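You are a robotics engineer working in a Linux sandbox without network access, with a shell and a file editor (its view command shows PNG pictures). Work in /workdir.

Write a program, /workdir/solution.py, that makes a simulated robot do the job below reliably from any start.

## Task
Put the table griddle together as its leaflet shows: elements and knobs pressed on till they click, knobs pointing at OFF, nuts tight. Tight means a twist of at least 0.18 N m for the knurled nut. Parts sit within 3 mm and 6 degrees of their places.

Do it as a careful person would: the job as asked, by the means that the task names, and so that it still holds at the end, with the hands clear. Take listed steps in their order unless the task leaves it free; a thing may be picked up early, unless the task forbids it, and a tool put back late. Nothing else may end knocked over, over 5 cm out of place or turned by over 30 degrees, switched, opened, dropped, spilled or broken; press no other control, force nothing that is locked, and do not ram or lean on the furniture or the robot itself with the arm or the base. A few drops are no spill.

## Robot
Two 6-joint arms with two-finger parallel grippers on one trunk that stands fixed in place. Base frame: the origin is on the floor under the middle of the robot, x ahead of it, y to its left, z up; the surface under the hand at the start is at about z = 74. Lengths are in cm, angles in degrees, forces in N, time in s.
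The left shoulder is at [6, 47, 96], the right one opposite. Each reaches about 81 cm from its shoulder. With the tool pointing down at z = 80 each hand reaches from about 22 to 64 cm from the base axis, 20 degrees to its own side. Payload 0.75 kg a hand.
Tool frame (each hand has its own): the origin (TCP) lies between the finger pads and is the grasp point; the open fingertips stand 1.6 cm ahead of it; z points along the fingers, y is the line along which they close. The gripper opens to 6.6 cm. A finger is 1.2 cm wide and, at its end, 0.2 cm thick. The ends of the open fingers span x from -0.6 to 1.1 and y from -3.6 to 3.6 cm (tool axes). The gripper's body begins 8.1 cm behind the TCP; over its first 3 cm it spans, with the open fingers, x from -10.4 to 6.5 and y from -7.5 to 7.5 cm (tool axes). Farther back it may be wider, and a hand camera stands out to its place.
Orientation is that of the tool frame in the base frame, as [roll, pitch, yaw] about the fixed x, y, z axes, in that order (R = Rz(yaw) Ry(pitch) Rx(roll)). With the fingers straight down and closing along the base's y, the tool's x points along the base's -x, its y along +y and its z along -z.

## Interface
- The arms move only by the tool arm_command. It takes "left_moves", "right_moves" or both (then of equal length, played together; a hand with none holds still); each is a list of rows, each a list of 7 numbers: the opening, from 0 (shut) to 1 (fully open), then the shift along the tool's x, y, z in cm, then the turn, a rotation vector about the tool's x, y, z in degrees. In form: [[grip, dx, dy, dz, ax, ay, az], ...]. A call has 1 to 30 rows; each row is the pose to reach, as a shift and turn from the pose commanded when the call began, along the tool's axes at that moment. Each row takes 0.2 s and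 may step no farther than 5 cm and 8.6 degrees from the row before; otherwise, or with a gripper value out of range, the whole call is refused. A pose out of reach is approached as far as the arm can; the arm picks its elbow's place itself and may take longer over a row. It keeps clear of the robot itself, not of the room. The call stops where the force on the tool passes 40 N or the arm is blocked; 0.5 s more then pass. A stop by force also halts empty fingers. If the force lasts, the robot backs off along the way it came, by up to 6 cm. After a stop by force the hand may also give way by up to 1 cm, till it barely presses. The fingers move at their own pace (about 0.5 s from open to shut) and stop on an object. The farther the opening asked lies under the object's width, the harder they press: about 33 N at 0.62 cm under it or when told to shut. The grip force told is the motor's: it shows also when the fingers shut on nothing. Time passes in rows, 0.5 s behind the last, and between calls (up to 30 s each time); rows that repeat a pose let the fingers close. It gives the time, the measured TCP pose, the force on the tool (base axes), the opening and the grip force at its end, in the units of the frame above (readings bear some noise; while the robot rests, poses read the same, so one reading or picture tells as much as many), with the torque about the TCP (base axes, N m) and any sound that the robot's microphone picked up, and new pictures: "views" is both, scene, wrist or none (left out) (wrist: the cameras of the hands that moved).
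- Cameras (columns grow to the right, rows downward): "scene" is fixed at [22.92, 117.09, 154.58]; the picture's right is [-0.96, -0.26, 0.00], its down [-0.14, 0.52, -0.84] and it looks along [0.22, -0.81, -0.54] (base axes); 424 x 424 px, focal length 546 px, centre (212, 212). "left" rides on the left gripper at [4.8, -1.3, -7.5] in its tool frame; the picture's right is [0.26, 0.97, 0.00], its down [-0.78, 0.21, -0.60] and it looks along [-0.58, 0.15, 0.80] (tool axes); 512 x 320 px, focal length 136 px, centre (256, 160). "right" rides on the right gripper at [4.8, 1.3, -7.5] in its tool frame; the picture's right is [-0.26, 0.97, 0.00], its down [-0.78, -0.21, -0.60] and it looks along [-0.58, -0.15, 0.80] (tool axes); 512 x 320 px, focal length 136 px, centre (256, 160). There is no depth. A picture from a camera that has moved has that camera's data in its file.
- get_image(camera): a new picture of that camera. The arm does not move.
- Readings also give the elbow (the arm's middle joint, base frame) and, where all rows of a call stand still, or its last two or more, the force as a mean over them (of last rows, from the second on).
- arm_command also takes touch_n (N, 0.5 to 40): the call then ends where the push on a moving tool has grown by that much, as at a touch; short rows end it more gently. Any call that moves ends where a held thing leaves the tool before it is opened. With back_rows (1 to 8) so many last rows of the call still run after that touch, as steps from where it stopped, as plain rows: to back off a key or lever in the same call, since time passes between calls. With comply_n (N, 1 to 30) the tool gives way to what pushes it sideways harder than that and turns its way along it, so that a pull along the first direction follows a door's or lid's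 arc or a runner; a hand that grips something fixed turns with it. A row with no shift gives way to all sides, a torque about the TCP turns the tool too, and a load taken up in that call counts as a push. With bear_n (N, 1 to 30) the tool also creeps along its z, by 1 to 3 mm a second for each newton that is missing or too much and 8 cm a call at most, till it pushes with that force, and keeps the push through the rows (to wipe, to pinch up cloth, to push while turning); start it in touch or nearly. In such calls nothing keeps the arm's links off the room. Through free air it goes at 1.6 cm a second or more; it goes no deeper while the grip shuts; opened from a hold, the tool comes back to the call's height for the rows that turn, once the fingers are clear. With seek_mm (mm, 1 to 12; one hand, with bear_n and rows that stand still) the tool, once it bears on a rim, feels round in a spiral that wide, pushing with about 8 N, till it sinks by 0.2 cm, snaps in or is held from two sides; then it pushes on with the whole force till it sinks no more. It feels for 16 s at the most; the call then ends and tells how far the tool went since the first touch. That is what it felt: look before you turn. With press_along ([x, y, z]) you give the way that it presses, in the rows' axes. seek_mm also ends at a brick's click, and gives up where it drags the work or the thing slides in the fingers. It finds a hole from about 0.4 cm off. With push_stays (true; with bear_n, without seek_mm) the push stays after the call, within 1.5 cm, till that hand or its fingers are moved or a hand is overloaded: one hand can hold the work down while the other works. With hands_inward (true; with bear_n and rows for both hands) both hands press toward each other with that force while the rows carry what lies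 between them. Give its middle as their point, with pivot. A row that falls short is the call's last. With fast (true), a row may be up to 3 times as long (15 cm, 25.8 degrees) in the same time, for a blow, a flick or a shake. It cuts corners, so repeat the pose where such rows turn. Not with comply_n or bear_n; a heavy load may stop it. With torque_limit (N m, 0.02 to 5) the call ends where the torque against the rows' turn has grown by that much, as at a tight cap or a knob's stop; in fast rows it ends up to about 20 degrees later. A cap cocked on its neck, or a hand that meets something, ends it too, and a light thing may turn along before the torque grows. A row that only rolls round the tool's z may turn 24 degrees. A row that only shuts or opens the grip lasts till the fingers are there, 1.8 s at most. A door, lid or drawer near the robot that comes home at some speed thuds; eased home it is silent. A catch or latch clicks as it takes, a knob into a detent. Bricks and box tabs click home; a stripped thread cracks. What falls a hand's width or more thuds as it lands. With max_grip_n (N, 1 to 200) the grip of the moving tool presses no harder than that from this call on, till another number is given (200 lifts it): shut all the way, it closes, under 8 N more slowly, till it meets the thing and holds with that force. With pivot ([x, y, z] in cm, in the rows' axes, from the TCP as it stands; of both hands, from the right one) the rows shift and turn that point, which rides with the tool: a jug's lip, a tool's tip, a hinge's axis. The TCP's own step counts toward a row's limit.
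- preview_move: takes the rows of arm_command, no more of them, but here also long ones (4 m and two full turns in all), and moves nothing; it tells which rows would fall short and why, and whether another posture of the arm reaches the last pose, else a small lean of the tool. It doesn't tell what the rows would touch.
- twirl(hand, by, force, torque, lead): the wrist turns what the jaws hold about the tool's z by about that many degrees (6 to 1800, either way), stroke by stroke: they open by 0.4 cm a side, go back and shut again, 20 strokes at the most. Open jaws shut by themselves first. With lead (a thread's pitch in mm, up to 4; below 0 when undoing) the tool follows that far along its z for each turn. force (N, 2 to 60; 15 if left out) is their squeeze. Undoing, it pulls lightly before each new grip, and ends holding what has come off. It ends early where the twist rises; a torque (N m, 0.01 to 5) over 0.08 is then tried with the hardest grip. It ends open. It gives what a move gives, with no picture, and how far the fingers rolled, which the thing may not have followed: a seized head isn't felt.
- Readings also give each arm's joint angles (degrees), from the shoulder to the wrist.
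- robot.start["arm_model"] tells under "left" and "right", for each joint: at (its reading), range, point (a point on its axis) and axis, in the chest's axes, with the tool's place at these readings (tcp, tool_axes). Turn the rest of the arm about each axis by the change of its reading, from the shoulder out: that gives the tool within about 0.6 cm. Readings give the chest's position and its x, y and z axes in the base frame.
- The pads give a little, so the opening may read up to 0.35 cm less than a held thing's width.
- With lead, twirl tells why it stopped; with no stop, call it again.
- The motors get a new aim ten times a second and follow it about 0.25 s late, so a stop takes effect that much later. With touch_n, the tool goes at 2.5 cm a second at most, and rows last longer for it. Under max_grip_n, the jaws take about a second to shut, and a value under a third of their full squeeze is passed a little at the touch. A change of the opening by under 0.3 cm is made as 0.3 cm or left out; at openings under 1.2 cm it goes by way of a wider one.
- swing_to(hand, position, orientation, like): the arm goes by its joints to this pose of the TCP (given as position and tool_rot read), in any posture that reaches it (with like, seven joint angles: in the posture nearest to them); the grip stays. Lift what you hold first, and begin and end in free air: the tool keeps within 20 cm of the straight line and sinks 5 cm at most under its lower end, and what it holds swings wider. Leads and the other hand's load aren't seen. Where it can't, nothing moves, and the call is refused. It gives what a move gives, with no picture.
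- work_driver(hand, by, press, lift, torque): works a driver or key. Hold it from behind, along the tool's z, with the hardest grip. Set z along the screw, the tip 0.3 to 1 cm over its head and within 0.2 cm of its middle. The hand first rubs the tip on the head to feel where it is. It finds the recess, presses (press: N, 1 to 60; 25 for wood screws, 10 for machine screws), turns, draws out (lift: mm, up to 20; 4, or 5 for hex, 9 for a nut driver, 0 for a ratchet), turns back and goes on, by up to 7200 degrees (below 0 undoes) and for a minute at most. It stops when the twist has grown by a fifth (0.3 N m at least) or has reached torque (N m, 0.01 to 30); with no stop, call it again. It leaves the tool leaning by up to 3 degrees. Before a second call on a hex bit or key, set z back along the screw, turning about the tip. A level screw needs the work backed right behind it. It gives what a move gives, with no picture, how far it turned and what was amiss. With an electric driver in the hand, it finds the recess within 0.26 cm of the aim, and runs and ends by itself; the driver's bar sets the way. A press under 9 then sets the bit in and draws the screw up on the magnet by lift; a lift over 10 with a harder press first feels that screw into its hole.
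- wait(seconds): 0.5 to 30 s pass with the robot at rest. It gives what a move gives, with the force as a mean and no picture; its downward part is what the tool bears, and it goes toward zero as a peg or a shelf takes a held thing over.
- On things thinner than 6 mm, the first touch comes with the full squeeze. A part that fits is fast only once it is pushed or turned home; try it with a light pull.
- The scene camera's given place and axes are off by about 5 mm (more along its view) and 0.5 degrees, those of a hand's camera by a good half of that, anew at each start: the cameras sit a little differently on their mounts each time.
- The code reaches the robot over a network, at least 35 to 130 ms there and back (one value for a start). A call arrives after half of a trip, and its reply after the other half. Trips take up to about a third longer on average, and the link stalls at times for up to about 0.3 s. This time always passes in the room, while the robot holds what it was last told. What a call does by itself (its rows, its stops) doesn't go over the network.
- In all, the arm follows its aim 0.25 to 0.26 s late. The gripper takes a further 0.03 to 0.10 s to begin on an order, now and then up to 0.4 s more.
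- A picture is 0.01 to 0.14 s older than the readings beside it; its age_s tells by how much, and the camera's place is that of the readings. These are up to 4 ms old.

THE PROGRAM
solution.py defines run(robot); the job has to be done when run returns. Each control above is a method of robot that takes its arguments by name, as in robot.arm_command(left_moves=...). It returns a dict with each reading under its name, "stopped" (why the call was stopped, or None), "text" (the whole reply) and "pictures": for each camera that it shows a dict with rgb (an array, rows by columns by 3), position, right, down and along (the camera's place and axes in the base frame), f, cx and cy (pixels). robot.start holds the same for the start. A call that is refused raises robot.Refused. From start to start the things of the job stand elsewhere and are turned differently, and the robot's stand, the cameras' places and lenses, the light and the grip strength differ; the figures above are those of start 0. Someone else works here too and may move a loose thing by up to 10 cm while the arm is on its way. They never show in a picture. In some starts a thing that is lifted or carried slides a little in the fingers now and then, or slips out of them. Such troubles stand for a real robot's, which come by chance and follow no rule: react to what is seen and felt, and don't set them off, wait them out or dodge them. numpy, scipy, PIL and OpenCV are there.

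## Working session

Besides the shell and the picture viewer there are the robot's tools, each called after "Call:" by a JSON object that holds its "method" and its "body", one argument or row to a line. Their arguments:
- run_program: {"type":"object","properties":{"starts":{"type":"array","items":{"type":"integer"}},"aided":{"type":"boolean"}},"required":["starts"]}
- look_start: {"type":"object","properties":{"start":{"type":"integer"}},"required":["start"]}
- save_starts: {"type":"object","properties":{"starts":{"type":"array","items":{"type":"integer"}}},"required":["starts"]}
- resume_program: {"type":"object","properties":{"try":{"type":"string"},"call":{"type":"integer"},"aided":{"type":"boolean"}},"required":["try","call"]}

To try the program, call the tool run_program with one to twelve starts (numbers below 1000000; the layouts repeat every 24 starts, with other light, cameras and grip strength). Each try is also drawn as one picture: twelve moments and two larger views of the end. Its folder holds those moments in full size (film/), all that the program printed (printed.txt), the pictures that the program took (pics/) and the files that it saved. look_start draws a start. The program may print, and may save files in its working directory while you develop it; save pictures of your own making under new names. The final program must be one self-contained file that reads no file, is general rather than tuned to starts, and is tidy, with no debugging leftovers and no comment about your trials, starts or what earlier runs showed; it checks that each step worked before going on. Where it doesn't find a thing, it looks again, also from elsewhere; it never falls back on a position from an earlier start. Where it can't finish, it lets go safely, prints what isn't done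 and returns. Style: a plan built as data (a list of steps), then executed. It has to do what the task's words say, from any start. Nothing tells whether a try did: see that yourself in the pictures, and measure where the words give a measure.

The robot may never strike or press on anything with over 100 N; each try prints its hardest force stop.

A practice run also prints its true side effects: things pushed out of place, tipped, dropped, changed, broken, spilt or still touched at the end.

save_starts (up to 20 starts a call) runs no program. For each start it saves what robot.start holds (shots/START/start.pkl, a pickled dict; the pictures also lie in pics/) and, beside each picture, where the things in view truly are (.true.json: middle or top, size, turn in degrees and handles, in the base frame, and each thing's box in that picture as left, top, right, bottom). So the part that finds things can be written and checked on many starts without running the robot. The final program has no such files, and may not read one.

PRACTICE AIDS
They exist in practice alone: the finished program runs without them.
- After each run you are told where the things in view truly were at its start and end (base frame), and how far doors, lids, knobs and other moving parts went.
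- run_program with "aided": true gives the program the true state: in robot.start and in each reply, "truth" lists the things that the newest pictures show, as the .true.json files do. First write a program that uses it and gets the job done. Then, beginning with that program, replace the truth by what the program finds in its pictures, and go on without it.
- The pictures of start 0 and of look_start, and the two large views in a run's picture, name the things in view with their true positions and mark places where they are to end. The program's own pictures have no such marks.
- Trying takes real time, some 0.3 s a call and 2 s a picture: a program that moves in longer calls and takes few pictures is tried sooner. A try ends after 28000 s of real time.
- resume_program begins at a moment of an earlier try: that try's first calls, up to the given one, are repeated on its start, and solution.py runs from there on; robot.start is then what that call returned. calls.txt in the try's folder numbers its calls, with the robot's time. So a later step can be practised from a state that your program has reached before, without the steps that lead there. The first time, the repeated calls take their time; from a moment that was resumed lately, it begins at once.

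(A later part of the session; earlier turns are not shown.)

```bash
cd /workdir/dev && cat src/k_skills.py src/l_fitter.py src/m_plan.py
```

```text
# --------------------------------------------------------------------------------------
# Handling the things.
# --------------------------------------------------------------------------------------

ROUGH = spread(0.6, 0.6, 0.2, 0.4, 0.4, 6)
FINE = spread(0.15, 0.15, 0.12, 0.4, 0.4, 1.5)
IN_HAND = spread(0.1, 0.05, 0.08, 0.7, 1.8, 1.0)
SLID = spread(0.4, 0.1, 0.4, 1.0, 8, 2)


class Handler(Surveyor):
    """Picks things up and sets them down."""

    def measure(self, picture, thing, doubt):
        """Updates a thing's pose from a picture."""
        thing.pose = thing.resting_pose
        fit = self.world.fit(picture, thing, doubt)
        note(2, "measure", thing.name, "q", fit.quality, "share", fit.share, "surprise", fit.surprise, to_twist(inverse(thing.pose) @ picture.pose @ fit.pose), "sd", np.sqrt(np.diag(fit.covariance)))  #D
        keep("fit", n=picture.n, name=thing.name, pose=fit.pose, q=fit.quality, expected=inverse(picture.pose) @ thing.pose, doubt=doubt, cam=picture.pose, hand=picture.hand, mount=[a.known.mount for a in self.arms], width=[a.width for a in self.arms], others=[(t.name, t.pose) for t in self.world.things if t is not thing])  #D
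        if fit.quality < thing.kind.sure - 0.08:
            raise Trouble(f"the {thing.name} is not seen where it should be")
        self.world.put(thing, picture.pose @ fit.pose)
        return fit

    def measure_load(self, arm, picture):
        """Updates how the thing in a hand lies between the fingers; it may have slid."""
        thing, bite = arm.load, inverse(arm.gripped) @ shift(*BITE)
        thing.pose = arm.pose @ arm.gripped
        doubts = [moved_spread(bite, doubt) for doubt in (IN_HAND, SLID)]
        near, far = (self.world.fit(picture, thing, doubt) for doubt in doubts)
        outline = Outline(picture, thing.kind.shape, near.pose)
        moved = picture.project(carry(far.pose, outline.points)) - outline.pixels
        slid = far.quality > near.quality + 0.1 and np.mean(np.sum(moved * outline.normals, axis=1) ** 2) > 4
        if far.quality > near.quality + 0.08: note(1, "SLID", slid, near.quality, far.quality, np.mean(np.sum(moved * outline.normals, axis=1) ** 2) ** .5)  #D
        self.measure(picture, thing, doubts[int(slid)])
        arm.held = inverse(arm.pose) @ thing.pose
        if slid:
            arm.gripped = arm.held

    def pick(self, thing, arm, grip):
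        note(0, "pick", thing.name, arm.hand, thing.pose[:3, 3], "lean", 180 - tilt_of(grip.pose), "skew", grip.skew, arm.joints_at(thing.pose @ grip.pose))  #D
        wide = max(grip.opening, 4.5)
        clear = self.lift_needed(arm, thing.pose @ grip.pose, wide, 0.6)
        self.travel(arm, raised(thing.pose @ grip.pose, clear + 3), wide)
        self.measure(arm.picture(), thing, ROUGH)
        if arm.margin(thing.pose @ grip.pose) < 0:
            raise Trouble(f"the {thing.name} is out of this grip's reach")
        arm.approach(raised(thing.pose @ grip.pose, clear))
        self.measure(arm.picture(), thing, FINE)
        arm.opening = grip.opening
        arm.approach(thing.pose @ grip.pose, clear=max(clear - 0.4, 0))
        arm.grip(0)
        note(1, "gripped", arm.width, "of", grip.width, to_twist(inverse(arm.pose) @ thing.pose @ grip.pose))  #D
        if not -0.45 < arm.width - grip.width < (2.5 if grip.skew else 0.5) or arm.width < 0.08:
            raise Trouble(f"the fingers missed the {thing.name}")
        astray = to_twist(inverse(arm.pose) @ thing.pose @ grip.pose) * (1, 0, 1, 0, 1, 0)
        arm.held = arm.gripped = from_twist(astray) @ inverse(grip.square().pose)
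        arm.load, arm.origin, arm.clicks = thing, arm.pose @ arm.held, 0
        thing.seat = thing.level = None
        arm.move(raised(arm.pose, 2.5), speed=4)
        self.measure_load(arm, arm.picture())

    def let_go(self, arm, slack=1.2):
        """Stops pushing, opens the fingers and lifts them clear."""
        if arm.load:
            arm.load.pose = arm.pose @ arm.held
        arm.ramp(arm.joints - arm.lags.mean(axis=0) - arm.aim, 2)
        arm.grip(arm.width + slack)
        arm.load = None
        arm.move(raised(arm.pose, self.lift_needed(arm, arm.pose, arm.opening, 1.5)), speed=6)

    def set_down(self, arm, pose):
        thing = arm.load
        note(0, "set down", thing.name, pose[:3, 3], yaw_of(pose))  #D
        self.travel(arm, raised(pose, 2.5) @ inverse(arm.held))
        self.measure_load(arm, arm.picture())
        arm.approach(pose @ inverse(arm.held), arm.held[:3, 3], 0.4, 0.4)
        self.let_go(arm)
        thing.level = pose[2, 3]
        arm.grip(OPEN)
        self.measure(arm.picture(), thing, FINE * 4)

    def find_again(self, thing):
        """Looks for a thing around where it was last, and then all over the table."""
        world, point, pictures = self.world, np.r_[thing.pose[:2, 3], TABLE], []
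        near, far = sorted(self.arms, key=lambda arm: norm(point - SHOULDERS[arm.hand]))
        world.things.remove(thing)
        try:
            for arm, roll in ((None, 0), (near, None), (far, None), (near, 70), (far, 70)):
                pictures += self.sweep(arm, roll) if arm else filter(
                    None, [self.view(near, point, 24, roll) for roll in (-50, 50)])
                for found in self.find(TopView(pictures), thing.name, 1) if pictures else ():
                    thing.pose = found.pose
                    world.things.remove(found)
                    return
            raise Lost(f"the {thing.name} was not found again")
        finally:
            world.things.append(thing)

    def recover(self, thing):
        """Empties the hands, and finds out where the thing that was handled is now."""
        for arm in self.arms:
            if arm.load and arm.width > 0.08:
                arm.move(raised(arm.pose, 3), speed=4)
                relief = self.world.relief(arm.load)
                spots = np.r_[[arm.origin], free_spots(self.world, arm.load, relief)]
                costs = grip_costs(arm, spots, [Grip(inverse(arm.held), arm.width)], relief)[:, 0]
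                costs += 0.05 * np.linalg.norm((spots - arm.pose)[:, :3, 3], axis=1)
                self.set_down(arm, spots[costs.argmin()])
                return
            if arm.load or self.lift_needed(arm, arm.pose, arm.width, 0.5):
                self.let_go(arm)
        self.find_again(thing)

    def persist(self, action, choose):
        """Repeats an action on what is chosen for it, until it reports that it is done."""
        failed = None
        for _ in range(7):
            try:
                if failed:
                    self.recover(failed)
                    failed = None
                failed, choice = choose()
                if action(failed, choice):
                    return
                failed = None
            except Trouble as trouble:
                note(0, "TROUBLE", trouble)  #D
                if failed is None or isinstance(trouble, Lost):
                    raise
                print("Trying again:", trouble)
        raise Trouble("it did not work in several tries")

    def choose(self, things, goal):
        """Of some things, the one that is easiest to take to a goal, and how."""
        options = [(thing, goal.from_poses([thing.pose], self.world.relief(thing))[0]) for thing in things]
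        least = min([costs[0] for _, costs in goal.options.values()], default=np.inf)
        if min(choice.cost for _, choice in options) > least + HOP_COST and "guard" not in things[0].name:
            options += [(thing, choose_hop(self.arms, self.world, thing, goal)) for thing in things]
        note(1, "choose", least, [(round(float(c.cost), 1), c.arm and c.arm.hand) for _, c in options])  #D
        thing, choice = min(options, key=lambda option: option[1].cost)
        if not choice.arm or not goal.options:
            raise Trouble(f"no grip takes the {thing.name} to its place")
        return thing, choice

    def hop(self, thing, choice):
        self.pick(thing, choice.arm, choice.grip)
        self.set_down(choice.arm, choice.spot)
        return True

    def bring(self, things, goal, finish):
        """Takes one of some things to a goal, by way of other spots where it must."""
        def action(thing, choice):
            if choice.spot is not None:
                return not self.hop(thing, choice)
            self.pick(thing, choice.arm, choice.grip)
            costs = grip_costs(choice.arm, raised(goal.poses, thing.kind.drop), [choice.grip], goal.relief, 0.2)
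            finish(choice.arm, turn(z=thing.kind.yaws()[costs.argmin()]))
            return True
        self.persist(action, lambda: self.choose(things, goal))
NUT_TORQUE, NUT_LEAD = 0.28, 1.0
SEATED, ASTRAY = spread(0.07, 0.07, 0.05, 0.5, 0.5, 0.8), spread(0.4, 0.4, 0.4, 4, 4, 4)


class Fitter(Handler):
    """Slides the base, and fits the parts to it."""

    def goal(self, name, seat, base_pose=None):
        base = self.world.base if base_pose is None else Thing("base", base_pose)
        fitted = [thing for thing in self.world.things if thing.seat is not None]
        return Goal(self.arms, KINDS[name], base.pose @ seat, Relief([base] + fitted))

    def best_hold(self, arm, bites, poses):
        """The grip on the base that suits an arm best at all of some poses."""
        grips = Kind(None, bites=bites, lean=42).grips()
        costs = grip_costs(arm, poses, grips).sum(axis=0) + [grip.cost for grip in grips]
        tools = self.world.base.pose @ np.array([grip.pose for grip in grips])
        costs[self.world.relief().depth(tools, BODY_POINTS, 1.0) > -0.5] = np.inf
        note(1, "hold", arm.hand, costs.min(), carry(grips[costs.argmin()].pose, BITE), 180 - tilt_of(grips[costs.argmin()].pose))  #D
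        if not np.isfinite(costs.min()):
            raise Trouble("the base is out of reach")
        return grips[costs.argmin()]

    def lay_hands(self, grips):
        """Brings both hands to their grips on the base, each by its own camera."""
        base, poses = self.world.base, {}
        for arm in self.arms:
            self.park(arm)
        for arm, grip in grips.items():
            arm.opening = grip.opening
        play_together({arm: arm.track(*self.route(arm, raised(base.pose @ grip.pose, 5), OPEN))
                       for arm, grip in grips.items()})
        for arm, grip in grips.items():
            self.measure(arm.picture(), base, ROUGH)
            poses[arm] = base.pose @ grip.pose
            arm.approach(raised(poses[arm], 3))
            arm.approach(poses[arm], clear=2.5)

    def slide(self, end, push, lift):
        """Slides the base with both hands. Each pushes harder the farther it stays behind."""
        base = self.world.base
        start = flat_pose(*base.pose[:3, 3], yaw_of(base.pose))
        holds = {arm: inverse(start) @ arm.pose for arm in self.arms}
        forces = {arm: push * unit((end @ holds[arm] - arm.pose)[:3, 3] * LEVEL) for arm in self.arms}
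        path, behind = [start] + slide_path(start, end, 1.4), 0.0
        for _ in range(len(path) + 12):
            if behind < 1.0 and len(path) > 1:
                path.pop(0)
            tracks = {}
            for arm in self.arms:
                aim = (arm.joints_at(path[0] @ holds[arm]) - arm.lags.mean(axis=0)
                       + arm.strain(forces[arm] + lift * UP))
                tracks[arm] = np.linspace(arm.aim, np.clip(aim, JOINT_LOW, JOINT_HIGH), 5)[1:]
            play_together(tracks)
            lags = {arm: arm.error(path[0] @ holds[arm], BITE)[:3] * LEVEL for arm in self.arms}
            behind = max(map(norm, lags.values()))
            note(2, "slide", len(path), *[np.r_[arm.error(path[0] @ holds[arm], BITE)[:3], forces[arm][:2], arm.force] for arm in self.arms])  #D
            self.world.put(base, shift(*-np.mean(list(lags.values()), axis=0)) @ path[0])
            if len(path) == 1 and behind < 0.6:
                break
            for arm, lag in lags.items():
                force = forces[arm] + 1.8 * lag
                forces[arm] = force * min(1, 22 / (norm(force) + 1e-6))

    def leave_base(self):
        """Takes both hands off the base and looks where it stands."""
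        play_together({arm: np.linspace(arm.aim, arm.joints - arm.lags.mean(axis=0), 4)[1:]
                       for arm in self.arms})
        for arm in self.arms:
            arm.opening = arm.width + 1.2
        play_together({arm: [arm.aim] * 2 for arm in self.arms})
        play_together({arm: arm.track(raised(arm.pose, 5), speed=6) for arm in self.arms})
        self.measure(self.arms[0].picture(), self.world.base, ROUGH * 2)
        for arm in self.arms:
            self.park(arm)

    def move_base(self, end, take_hold, push, lift, tolerance):
        """Slides the base until the cameras show it near enough to a pose."""
        base = self.world.base
        for _ in range(3):
            try:
                take_hold()
                self.slide(end, push, lift)
            except Trouble as trouble:
                print("Trying again:", trouble)
                note(0, "TROUBLE", trouble)  #D
            self.leave_base()
            error = to_twist(inverse(end) @ base.pose)
            note(0, "base moved", base.pose[:3, 3], yaw_of(base.pose), error)  #D
            if norm(error[:2]) + abs(error[5]) * RAD * 10 < tolerance:
                return
        raise Trouble("the base did not slide to its place")

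    def draw_base(self, seats, later):
        """Clears a lane, and draws the base by its side walls to where the arms reach all of it."""
        world = self.world
        end, then = choose_work_pose(self.arms, world, seats, later)
        if np.allclose(end, world.base.pose):
            return
        ghosts = [Thing("base", pose) for pose in slide_path(world.base.pose, end) + [then]]

        def next_in_the_way():
            options = []
            for thing in in_the_way(world, end):
                if thing.name == "pin block":
                    thing.home = thing.pose if thing.home is None else thing.home
                    goal = Goal(self.arms, thing.kind, thing.home, Relief([]))
                else:
                    own = [seat for name, seat in seats + later if name == thing.name]
                    own.sort(key=lambda seat: (end @ seat)[1, 3])
                    goal = self.goal(thing.name, own[ranks[thing]], end)
                options.append((thing, choose_hop(self.arms, world, thing, goal, ghosts)))
                if options[-1][1].cost < HOP_COST + 6:
                    break
            note(1, "clear", [(t.name, round(float(c.cost), 1)) for t, c in options])  #D
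            thing, choice = min(options, key=lambda option: option[1].cost)
            if not choice.arm:
                raise Trouble(f"the {thing.name} can't be moved out of the base's way")
            return thing, choice

        def take_hold():
            grips = {}
            for arm in self.arms:
                wall = 13.35 * arm.side * np.sign(world.base.pose[1, 0])
                bites = [(wall, y, 4.75, 90, 1.5, 0) for y in (-1.2, 0.3, 4.2)]
                grips[arm] = self.best_hold(arm, bites, [world.base.pose, end])
            self.lay_hands(grips)
            for arm in self.arms:
                arm.grip(0)
                if abs(arm.width - 1.5) > 0.5:
                    raise Trouble("the fingers missed the base's wall")

        ranks = {thing: sum(other.pose[1, 3] < thing.pose[1, 3] for other in world.named(thing.name))
                 for thing in world.things}
        for _ in range(len(world.things)):
            if in_the_way(world, end):
                self.persist(self.hop, next_in_the_way)
        if world.base.home is None:
            world.base.home = world.base.pose
        self.move_base(end, take_hold, 6.5, 0.0, 1.6)

    def put_back(self):
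        """Pushes the base back by its near corners, and returns what else was moved."""
        base = self.world.base

        def take_hold():
            grips, facing = {}, np.sign(base.pose[1, 0])
            for arm in self.arms:
                bites = [(14.4 * arm.side * facing, 10.15 * facing, 3.8, 45 * arm.side, 1.7, 0)]
                grips[arm] = self.best_hold(arm, bites, [base.pose, base.home])
            self.lay_hands(grips)
            inward = {arm: base.pose[:3, :3] @ (arm.side, 1, 0) * -facing for arm in self.arms}
            play_together({arm: arm.track(shift(*0.6 * inward[arm]) @ arm.pose, speed=2) for arm in self.arms})

        if base.home is not None:
            self.move_base(base.home, take_hold, 9.0, 5.0, 3.0)
        for thing in self.world.things[1:]:
            if thing.home is not None:
                self.bring([thing], Goal(self.arms, thing.kind, thing.home, self.world.relief(thing)),
                           lambda arm, twin: self.set_down(arm, arm.load.home @ twin))

    def line_up(self, arm, seat, doubt):
        """Looks at the base and the load; returns the tool's pose with the load on its seat."""
        picture = arm.picture()
        self.measure_load(arm, picture)
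        self.measure(picture, self.world.base, doubt)
        return self.world.base.pose @ seat @ inverse(arm.held)

    def feel_in(self, arm, seat):
        """Sets the load on its seat's mouth again and again, in a spiral, until it goes in."""
        kind, drift = arm.load.kind, np.zeros(3)
        height = max(kind.entry, DECK - seat[2, 3]) + 2
        self.travel(arm, raised(self.world.base.pose @ seat, height) @ inverse(arm.held))
        goal = self.line_up(arm, seat, ROUGH * 0.5)
        for attempt in range(20):
            point = arm.held[:3, 3]
            if attempt % 5 == 0:
                arm.approach(raised(goal, kind.entry + 0.5), point, 0.3)
                goal = self.line_up(arm, seat, FINE)
            radius = 0.9 * kind.play * np.sqrt(attempt)
            offset = radius * np.array([np.cos(2.4 * attempt), np.sin(2.4 * attempt), 0])
            arm.approach(shift(*(offset + drift)) @ raised(goal, kind.entry), point, 0.3, 0.95)
            error = -arm.error(goal, point)
            note(1, "peck", attempt, "offset", offset[:2], "at", error, "sunk", kind.entry - error[2])  #D
            if arm.clicks or kind.entry - error[2] > np.clip(0.4 * kind.entry, 0.33, 0.45) - 0.12 * (kind.fixing == "screw"):
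                return goal
            drift += 0.4 * (offset - error[:3]) * LEVEL
        raise Trouble(f"the {arm.load.name} did not go in")

    def sink(self, arm, goal):
        """Lowers the load from its seat's mouth to the bottom, swaying it where it sticks."""
        point, drop = arm.held[:3, 3], arm.load.kind.drop
        for force in (0, 2, 3.5, 5):
            left = -arm.error(goal, point)[2] - drop
            note(1, "sink", force, -arm.error(goal, point), arm.force)  #D
            if left < (0.2 if force else 0.05):
                return
            if force:
                arm.bear(5 + force)
                arm.sway(force)
            else:
                arm.ramp(arm.downward(point) * (left + 0.1), 2 + int(left / 0.25))
        if -arm.error(goal, point)[2] - drop > 0.45:
            raise Trouble(f"the {arm.load.name} sticks above its seat")

    def press(self, arm, goal):
        """Presses the load straight down, harder and harder until it clicks."""
        for force in (10, 16, 21, 25, 28, 31):
            if not arm.clicks:
                arm.bear(force)
                note(1, "press", force, -arm.error(goal, BITE)[:3], arm.force)  #D
        if not arm.clicks:
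            raise Trouble(f"the {arm.load.name} did not click")

    def screw(self, arm, goal):
        """Spins the nut down until it takes the full twist and turns no farther."""
        for _ in range(7):
            reply = self.robot.twirl(hand=arm.hand, by=1200, force=60, torque=NUT_TORQUE, lead=NUT_LEAD)
            arm.read(reply)
            arm.lose_aim()
            arm.opening = arm.width
            note(1, "twirl", -arm.error(goal, BITE), arm.width)  #D
            if "torque" in (reply["stopped"] or "") and reply["fingers rolled"] < 45:
                return
        raise Trouble("the nut does not get tight")

    def check(self, arm, thing, seat):
        """Looks whether a part that was let go sits on its seat."""
        arm.grip(OPEN)
        picture = arm.picture()
        self.measure(picture, self.world.base, FINE * 9)
        thing.pose = self.world.base.pose @ seat
        seated, astray = (self.world.fit(picture, thing, doubt) for doubt in (SEATED, ASTRAY))
        note(0, "CHECK", thing.name, "seated", seated.quality, "astray", astray.quality, "share", seated.share, to_twist(inverse(thing.pose) @ picture.pose @ astray.pose))  #D
        keep("fit", n=picture.n, name=thing.name, pose=seated.pose)  #D
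        thing.seat = seat

    def fit(self, name, seat):
        """Fits one more part of a kind."""
        def finish(arm, twin):
            thing = arm.load
            fasten = {"lay": self.sink, "click": self.press, "screw": self.screw}[thing.kind.fixing]
            fasten(arm, self.feel_in(arm, seat @ twin))
            if name == "lock pin": z = arm.pose[2, 3]; arm.bear(10); z1 = arm.pose[2, 3]; arm.bear(22); note(1, "PINPRESS", z1 - z, arm.pose[2, 3] - z, arm.clicks)  #D
            self.let_go(arm, 0.6)
            self.check(arm, thing, seat @ twin)
        loose = [thing for thing in self.world.named(name) if thing.seat is None]
        self.bring(loose, self.goal(name, seat), finish)
# --------------------------------------------------------------------------------------
# The plan: the leaflet's steps in their order, each part with its seat in the base's frame.
# --------------------------------------------------------------------------------------

SIDES = (-1, 1)
SEATS = (
    [("ceramic rest", shift(side * BAY, -1.59, FLOOR)) for side in SIDES]
    + [("heating element", shift(side * BAY, 5.155, SOCKET)) for side in SIDES]
    + [("ribbed plate", shift(-6.33, MIDDLE, LEDGE)), ("flat plate", shift(6.33, MIDDLE, LEDGE))]
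    + [("lock pin", shift(side * 6.32, 7.56, 4.2)) for side in SIDES]
    + [("side handle", shift(side * STUD, MIDDLE, BRACKET)) for side in SIDES]
    + [("knurled nut", shift(side * STUD, MIDDLE, DECK)) for side in SIDES]
    + [("short guard", flat_pose(side * 13.355, MIDDLE, GROOVE, 90)) for side in SIDES]
    + [("long guard", shift(0, 9.105, GROOVE)), ("grease cup", shift(9.99, -7.045, WELL))]
    + [("knob", shift(x, y, 5.95)) for x, y in SPINDLES])

PLAN = (
    [("find the parts", Fitter.survey, ()),
     ("draw the base within reach", Fitter.draw_base, (SEATS[:4], SEATS[4:]))]
    + [(f"fit a {name}", Fitter.fit, (name, seat)) for name, seat in SEATS[:4]]
    + [("draw the base within reach", Fitter.draw_base, (SEATS[4:], []))]
    + [(f"fit a {name}", Fitter.fit, (name, seat)) for name, seat in SEATS[4:]]
    + [("put back what was moved", Fitter.put_back, ())])


def run(robot):
    robot = Rec(robot)  #D
    if "RESUME" in globals(): Fitter.__init__ = lambda *a: None  #D
    fitter, done = Fitter(robot), 0
    if "RESUME" in globals(): fitter, done = resume(robot, RESUME)  #D
    try:
        for _, action, arguments in PLAN[done:]:
            action(fitter, *arguments)
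            done += 1
            checkpoint(fitter, done)  #D
            if done == globals().get("LAST"): return  #D
    except (Trouble, robot.Refused) as trouble:
        print(f"Stopped, because {trouble}. Not done:", "; ".join(step[0] for step in PLAN[done:]))
        note(0, "STOPPED", trouble)  #D
    for arm in fitter.arms:
        fitter.park(arm)
```

```bash
cd /workdir/dev && cat src/e_kinematics.py src/c_hand.py rec.py lg.sh ed.py; grep -n "^def \|^class \|^    def " src/b_shape.py src/c_parts.py src/d_vision.py; grep -n "^[A-Z]" src/c_parts.py src/b_shape.py src/d_vision.py
```

```text
# --------------------------------------------------------------------------------------
# Kinematics. The joints are waist, shoulder, elbow, forearm roll, wrist and hand roll.
# --------------------------------------------------------------------------------------

HANDS = ("left", "right")
SHOULDERS = {"left": np.array([6.0, 47.0, 96.0]), "right": np.array([6.0, -47.0, 96.0])}
UPPER_ARM, FOREARM, HAND_LENGTH = np.array([5.955, 0.0, 30.0]), 30.0, 19.975
LINKS = np.array([0 * UP, 0 * UP, UPPER_ARM, FOREARM * UP, 0 * UP, HAND_LENGTH * UP])
AXES = (2, 1, 1, 2, 1, 2)
JOINT_LOW = np.array([-120.0, -60.0, 22.0, -100.0, 8.0, -172.0])
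JOINT_HIGH = np.array([120.0, 69.3, 150.0, 100.0, 122.0, 172.0])
TRUNK_EDGE = np.array([16.3, 82.9])
HAND_BALLS = np.array([(x, side * y, z, radius) for side in (-1, 1) for x, y, z, radius in (
    (0.1, 3.1, -1, 3.4), (0.15, 3.9, -5.3, 4.5), (-0.2, 4.8, -8.5, 4.6), (-10.1, 1.4, -11.6, 2.6),
    (6.1, 0.6, -8.6, 1.7), (0, 2, -20, 5))])


def joint_frames(hand, joints):
    """The frames of the six joints; the last is that of the tool."""
    frames, pose = [], shift(*SHOULDERS[hand])
    for link, axis, angle in zip(LINKS, AXES, np.moveaxis(joints, -1, 0) * RAD):
        step, a, b = np.tile(shift(*link), (*angle.shape, 1, 1)), (axis + 1) % 3, (axis + 2) % 3
        step[..., a, a] = step[..., b, b] = np.cos(angle)
        step[..., b, a], step[..., a, b] = np.sin(angle), -np.sin(angle)
        pose = pose @ step
        frames.append(pose)
    return frames


def tool_pose(hand, joints):
    return joint_frames(hand, joints)[-1]


def jacobian(hand, joints):
    """The tool's twist, in its own frame, for one degree of each joint."""
    frames = joint_frames(hand, joints)
    back = inverse(frames[-1])
    return np.array([adjoint(back @ frame)[:, 3 + axis] for frame, axis in zip(frames, AXES)]).T


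def joints_for(hand, poses):
    """Joint angles, elbow up, for one tool pose or many. Too far off, the arm is straight."""
    wrist = poses[..., :3, 3] - HAND_LENGTH * poses[..., :3, 2] - SHOULDERS[hand]
    x, y, z = np.moveaxis(wrist, -1, 0)
    upper, crook = norm(UPPER_ARM), np.arctan2(UPPER_ARM[0], UPPER_ARM[2])
    span = np.clip(np.linalg.norm(wrist, axis=-1), 1.0, upper + FOREARM - 1e-6)
    waist = np.arctan2(y, x)
    shoulder = (np.arctan2(np.hypot(x, y), z) - crook
                - np.arccos((upper ** 2 + span ** 2 - FOREARM ** 2) / (2 * upper * span)))
    elbow = crook + np.arccos((span ** 2 - upper ** 2 - FOREARM ** 2) / (2 * upper * FOREARM))
    x, y, z = np.moveaxis(poses[..., :3, :3], (-2, -1), (0, 1))
    x, y = np.cos(waist) * x + np.sin(waist) * y, np.cos(waist) * y - np.sin(waist) * x
    cos, sin = np.cos(shoulder + elbow), np.sin(shoulder + elbow)
    x, z = cos * x - sin * z, cos * z + sin * x
    return np.stack([waist, shoulder, elbow, np.arctan2(y[2], x[2]),
                     np.arccos(np.clip(z[2], -1, 1)), np.arctan2(z[1], -z[0])], axis=-1) / RAD


def joint_margin(joints):
    """How many degrees the joints stay inside their working ranges."""
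    return np.minimum(joints - JOINT_LOW, JOINT_HIGH - joints).min(axis=-1)


def trunk_gap(hand, joints):
    """How far the hand stays from the beam that carries the arms."""
    tools = tool_pose(hand, joints)
    balls = HAND_BALLS[:, :3] @ np.swapaxes(tools[..., :3, :3], -1, -2) + tools[..., None, :3, 3]
    outside = np.maximum(balls[..., ::2] - TRUNK_EDGE, 0)
    return (np.linalg.norm(outside, axis=-1) - HAND_BALLS[:, 3]).min(axis=-1)


@dataclass
class Calibration:
    """What an arm's joint readings are off by, and where its camera sits on the tool."""
    hand: str
    mount: np.ndarray
    offsets: np.ndarray = field(default_factory=lambda: np.zeros(6))

    def camera(self, joints):
        return tool_pose(self.hand, joints + self.offsets) @ self.mount


def calibrate(calibrations, sightings, landmarks):
    """Fits joint offsets and the poses of landmarks on the table to what the cameras saw.

    A sighting is (hand, joint readings, landmark number, fit). Returns each one's misfit.
    """
    size = 12 + 3 * len(landmarks)
    prior = np.r_[np.tile([2.0, 1.0, 1.0, 4.0, 2.0, 3.0], 2) ** -2, np.full(size - 12, 1e-6)]
    wobble = spread(0.05, 0.05, 0.05, 0.2, 0.2, 0.2)
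    for tolerance in (50, 20, 8, 4, 3, 3):
        normal, pull, misfits = np.diag(prior), np.zeros(size), []
        pull[:12] = -prior[:12] * np.concatenate([calibrations[hand].offsets for hand in HANDS])
        for hand, joints, number, fit in sightings:
            known, column = calibrations[hand], 6 * HANDS.index(hand)
            error = to_twist(inverse(known.camera(joints)) @ landmarks[number] @ inverse(fit.pose))
            slope = np.zeros((6, size))
            slope[:, column:column + 6] = (adjoint(inverse(known.mount))
                                           @ jacobian(hand, joints + known.offsets))
            slope[:, 12 + 3 * number:15 + 3 * number] = -adjoint(fit.pose)[:, [0, 1, 5]]
            unsure = np.linalg.inv(fit.information + 1e-3 * np.eye(6))
            weight = np.linalg.inv(moved_spread(fit.pose, unsure) + wobble)
            misfits.append(np.sqrt(error @ weight @ error))
            weight /= 1 + (misfits[-1] / tolerance) ** 4
            normal += slope.T @ weight @ slope
            pull += slope.T @ weight @ error
        step = np.linalg.solve(normal, pull)
        for hand, change in zip(HANDS, step[:12].reshape(2, 6)):
            calibrations[hand].offsets = calibrations[hand].offsets + change
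        for number, (x, y, yaw) in enumerate(step[12:].reshape(-1, 3)):
            landmarks[number] = landmarks[number] @ flat_pose(x, y, 0, yaw)
    return np.array(misfits)
# --------------------------------------------------------------------------------------
# The gripper's own shape, in the tool frame.
# --------------------------------------------------------------------------------------

TIP, OPEN = 1.55, 6.6
BITE = np.array([0.25, 0.0, 1.0])
DOWN = turn(y=180)
BODY_POINTS = np.array([(x, y, z + min(x + 4, 0) / 5) for x in np.linspace(-10.9, 6.5, 11)
                        for y in np.linspace(-7.5, 7.5, 10) for z in (-8.1, -12.0)
                        if (abs(x) < 4 or abs(y) < 3) and (z > -9 or not -10 < x < 6)])


def on_finger(side, width, points):
    """Tool frame points from (x, distance behind the finger's inner face, z)."""
    x, depth, z = np.array(points, float).T
    return np.c_[x, side * (width / 2 + 0.162 - 0.1 * z + depth), z]


def finger_points(width):
    """Points on the outside of both fingers."""
    points = []
    for back in (0, 0.5, 1.0, 1.6, 2.3, 3.1, 4.0, 5.2, 6.7):
        depth = np.interp(back, (0, 1, 2, 3, 4.5, 7), (0.2, 0.55, 0.9, 1.2, 1.75, 2.9))
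        low, high = min(-0.07 - 0.36 * back, -0.6), 3.0 if back > 6 else 0.9 + 0.2 * back
        points += [(x, d, TIP - back) for x in (low, high) for d in (0, depth)]
        points.append(((low + high) / 2, depth, TIP - back))
    return np.vstack([on_finger(side, width, points) for side in (-1, 1)])


def finger_shape(width, sides=(-1, 1)):
    """The finger edges that the hand's camera sees; of the given sides, the inner face too."""
    shape = Shape(step=0.2)
    for side in (-1, 1):
        edges = [((0.95, 0.289, 1.3), (1.81, 1.71, -2.95), DARK, 1)]
        if side in sides:
            edges += [((-2.59, 0, -5.45), (-0.07, 0, TIP), DARK, 1),
                      ((-0.07, 0, TIP), (0.8, 0, TIP), DARK, 2),
                      ((0.286, 0, -0.224), (-1.873, 0, -6.25), EITHER, 1),
                      ((0.286, 0, -0.224), (1.24, 0, -4.95), EITHER, 1)]
        for a, b, tone, weight in edges:
            shape.line(*on_finger(side, width, (a, b)[::-side]), tone, weight)
    return shape


FINGER_HULLS = (
    [(-0.07, 0, TIP), (0.9, 0, TIP), (0.9, 0.22, TIP), (-2.8, 0, -6), (2.4, 0, -6),
     (2.43, 2.73, -6), (-2.0, 2.73, -6)],
    [(x, depth, z) for depth in (0, 2.9) for x, z in
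     ((1.95, -3.7), (2.8, -4.7), (3.0, -5.2), (2.9, -6.0), (2.7, -9), (-2, -9), (-2.6, -5.5))])


def finger_mask(picture, mount, width):
    """The pixels that the fingers cover."""
    mask = np.zeros(picture.covered.shape, np.uint8)
    for side, hull in itertools.product((-1, 1), FINGER_HULLS):
        pixels = picture.project(carry(inverse(mount), on_finger(side, width, hull)))
        cv2.fillConvexPoly(mask, cv2.convexHull(pixels.astype(np.int32)), 1)
    return cv2.dilate(mask, np.ones((5, 5), np.uint8)) > 0


def finger_fit(picture, mount, width, sigma):
    """Fits the tool's pose in its camera's frame to the fingers in the picture."""
    sides = (-1, 1) if width > 5 else (-np.sign(mount[1, 3]),)
    doubt = moved_spread(mount, spread(0.2, 0.2, 0.45, 0.2, 0.2, 0.2)) * sigma ** 2
    return locate(picture, finger_shape(width, sides), inverse(mount), doubt)
import pickle as _pk, time as _time, traceback as _tb, os as _os
np.set_printoptions(precision=2,suppress=True,linewidth=250)
_R=[]
class Rec:
    """records calls; pictures go to the stream as PNG"""
    def __init__(s,robot,n=0):
        s._r=robot;s.start=robot.start;s.Refused=robot.Refused;s._f=open('calls.pkl','wb');s._n=n;s._log('start',{},robot.start);s.clock=0;s._t=open('log.txt','w');_R[:]=[s]
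    def _log(s,n,k,r):
        r=dict(r,n=s._n);r['pictures']={c:dict(p,rgb=cv2.imencode('.png',np.asarray(p['rgb']))[1]) for c,p in (r.get('pictures') or {}).items()}
        _pk.dump((n,k,r),s._f);s._f.flush()
    def __reduce__(s): return (int,())
    def __getattr__(s,n):
        if n.startswith('__'): raise AttributeError(n)
        def f(**k):
            try: r=getattr(s._r,n)(**k)
            except Exception as e: s._n+=1;note(0,'REFUSED',n,e);raise
            s._n+=1;s.clock=r.get('clock',s.clock);s._log(n,k,r)
            extra=[l for l in r.get('text','').split('\n') if l.strip() and not l.startswith(('clock','left_','right_','chest','left joints','right joints','stops so far','stopped in'))] if n!='get_image' else []
            if r.get('stopped') or extra: note(1,'SAID',n,r.get('stopped') or '',extra)
            return r
        return f
def note(level,*a):
    a=[round(float(x),2) if isinstance(x,(float,np.floating)) else x for x in a]
    if _R: s=_R[0];print(level,f'[{s._n} {s.clock:.0f}s]',*a,file=s._t,flush=True)
    elif level<=globals().get('LOGLEVEL',1): print(*a)
def keep(what,**k):
    if _R: _pk.dump(('data:'+what,k,{'n':_R[0]._n}),_R[0]._f)
class _P(_pk.Pickler):
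    def persistent_id(s,o):
        if isinstance(o,type) and globals().get(o.__name__) is o: return o.__name__
class _U(_pk.Unpickler):
    def persistent_load(s,n): return globals()[n]
def checkpoint(worker,step):
    note(0,'== step',step,'cpu',_time.process_time())
    _P(open(f'state_{step}.pkl','wb')).dump((worker,step,_R[0]._n))
def restore(path): return _U(open(path,'rb')).load()
def resume(robot,path):
    w,step,n=restore(path);robot._n=n;w.robot=robot
    for a in w.arms: a.robot=robot;a.read(robot.start) if a.hand+'_position' in robot.start else 0
    return w,step
# lg.sh run from_call to_call [maxlevel]
awk -v a=${2:-0} -v b=${3:-99999} -v l=${4:-1} '{n=substr($2,2)+0} n>=a && n<=b && $1<=l' /workdir/runs/$1/log.txt | sed 's/ sd .*//; s/^[0-9] //; s/  */ /g; s/\[ /[/g; s/ \]/]/g' | cut -c1-${W:-150}
def sub(f,a,b):
    f='/workdir/dev/src/'+f;s=open(f).read(); assert s.count(a)==1,(f,a,s.count(a)); open(f,'w').write(s.replace(a,b))
def cut(f,a,z,b):
    """replace from the start of a up to (not including) z; z None: to the end"""
    f='/workdir/dev/src/'+f;s=open(f).read(); assert s.count(a)==1,(f,a,s.count(a)); i=s.index(a);j=s.index(z,i+1) if z else len(s);open(f,'w').write(s[:i]+b+s[j:])
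src/b_shape.py:8:class Shape:
src/b_shape.py:11:    def __init__(self, tone=EITHER, step=0.25):
src/b_shape.py:17:    def add(self, points, tangents, tone, weight, radius=0.0):
src/b_shape.py:22:    def line(self, a, b, tone=EITHER, weight=1.0, radius=0.0):
src/b_shape.py:28:    def rect(self, x0, x1, y0, y1, z, tone=EITHER, weight=1.0):
src/b_shape.py:33:    def ring(self, x, y, z, radius, tone=EITHER, weight=1.0):
src/b_shape.py:40:    def tube(self, a, b, radius, tone=EITHER, weight=1.0):
src/b_shape.py:44:    def solid(self, x0, x1, y0, y1, z0, z1):
src/b_shape.py:48:    def box(self, x0, x1, y0, y1, z0, z1, foot=0.5):
src/b_shape.py:56:    def cylinder(self, x, y, radius, z0, z1, tone=EITHER, weight=1.0, foot=0.5):
src/b_shape.py:63:    def hulls(self):
src/b_shape.py:71:    def hides(self, eye, points, margin=-0.015, reach=1.0):
src/b_shape.py:95:    def seen_from(self, eye, shaded=False):
src/c_parts.py:11:def base_shape():
src/c_parts.py:52:def slab_shape(x, y, height, tone=EITHER, holes=(), hole_tone=EITHER, step=0.25):
src/c_parts.py:60:def plate_shape(ribbed):
src/c_parts.py:68:def element_shape():
src/c_parts.py:88:def pin_shape():
src/c_parts.py:95:def nut_shape():
src/c_parts.py:102:def guard_shape(half):
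src/c_parts.py:115:def cup_shape():
src/c_parts.py:121:def knob_shape():
src/c_parts.py:133:def rack_shape():
src/c_parts.py:142:def leaflet_shape():
src/c_parts.py:153:def table_shape():
src/d_vision.py:9:def sample(image, pixels):
src/d_vision.py:15:def restored(rgb):
src/d_vision.py:32:class Picture:
src/d_vision.py:35:    def __init__(self, data):
src/d_vision.py:45:    def project(self, points):
src/d_vision.py:49:    def rays(self, pixels):
src/d_vision.py:53:    def shows(self, pixels, border=3):
src/d_vision.py:58:    def thin_edges(self):
src/d_vision.py:72:    def forget(self):
src/d_vision.py:76:    def edge_map(self, cell):
src/d_vision.py:99:class Outline:
src/d_vision.py:102:    def __init__(self, picture, shape, pose, others=(), shaded=False):
src/d_vision.py:114:    def place(self, pose):
src/d_vision.py:124:    def channels(self):
src/d_vision.py:129:    def scores(self, twists, cell, most=220):
src/d_vision.py:142:    def nearest_edges(self, width):
src/d_vision.py:162:class Fit:
src/d_vision.py:173:def search(outline, covariance, rng, count=1500):
src/d_vision.py:197:def refine(outline, pose, expected, covariance, widths=(1.6, 1.2, 0.9, 0.7, 0.7)):
src/d_vision.py:217:def locate(picture, shape, expected, covariance, others=(), shaded=False):
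src/d_vision.py:229:def tint(picture, shape, pose):
src/d_vision.py:246:class TopView:
src/d_vision.py:249:    def __init__(self, pictures, cell=0.4, low=(14, -66), high=(100, 66)):
src/d_vision.py:256:    def sharpness(picture, points):
src/d_vision.py:263:    def layer(self, height):
src/d_vision.py:296:    def scores(self, shape, posture, most=70):
src/d_vision.py:313:    def guesses(self, shape, span, posture=np.eye(4)):
src/c_parts.py:5:TABLE = 74.0
src/c_parts.py:6:DECK, LEDGE, WELL, BRACKET, GROOVE, SOCKET, FLOOR = 5.8, 5.2, 5.1, 4.4, 4.4, 3.4, 2.25
src/c_parts.py:7:BAY, MIDDLE, STUD = 6.305, 2.05, 16.0
src/c_parts.py:8:SPINDLES = ((2.1, -7.55), (-3.7, -7.55), (-9.5, -7.55))
src/c_parts.py:130:RACK_SLOTS = (("long guard", 0.0, 1.6), ("short guard", -7.7, -1.6), ("short guard", 7.7, -1.6))
src/b_shape.py:5:DARK, EITHER, BRIGHT, LIT = -1, 0, 1, 2  # lit is bright, except in the shade
src/d_vision.py:5:DIRECTIONS = 16
src/d_vision.py:6:EDGE_LEVEL = 4.0
```

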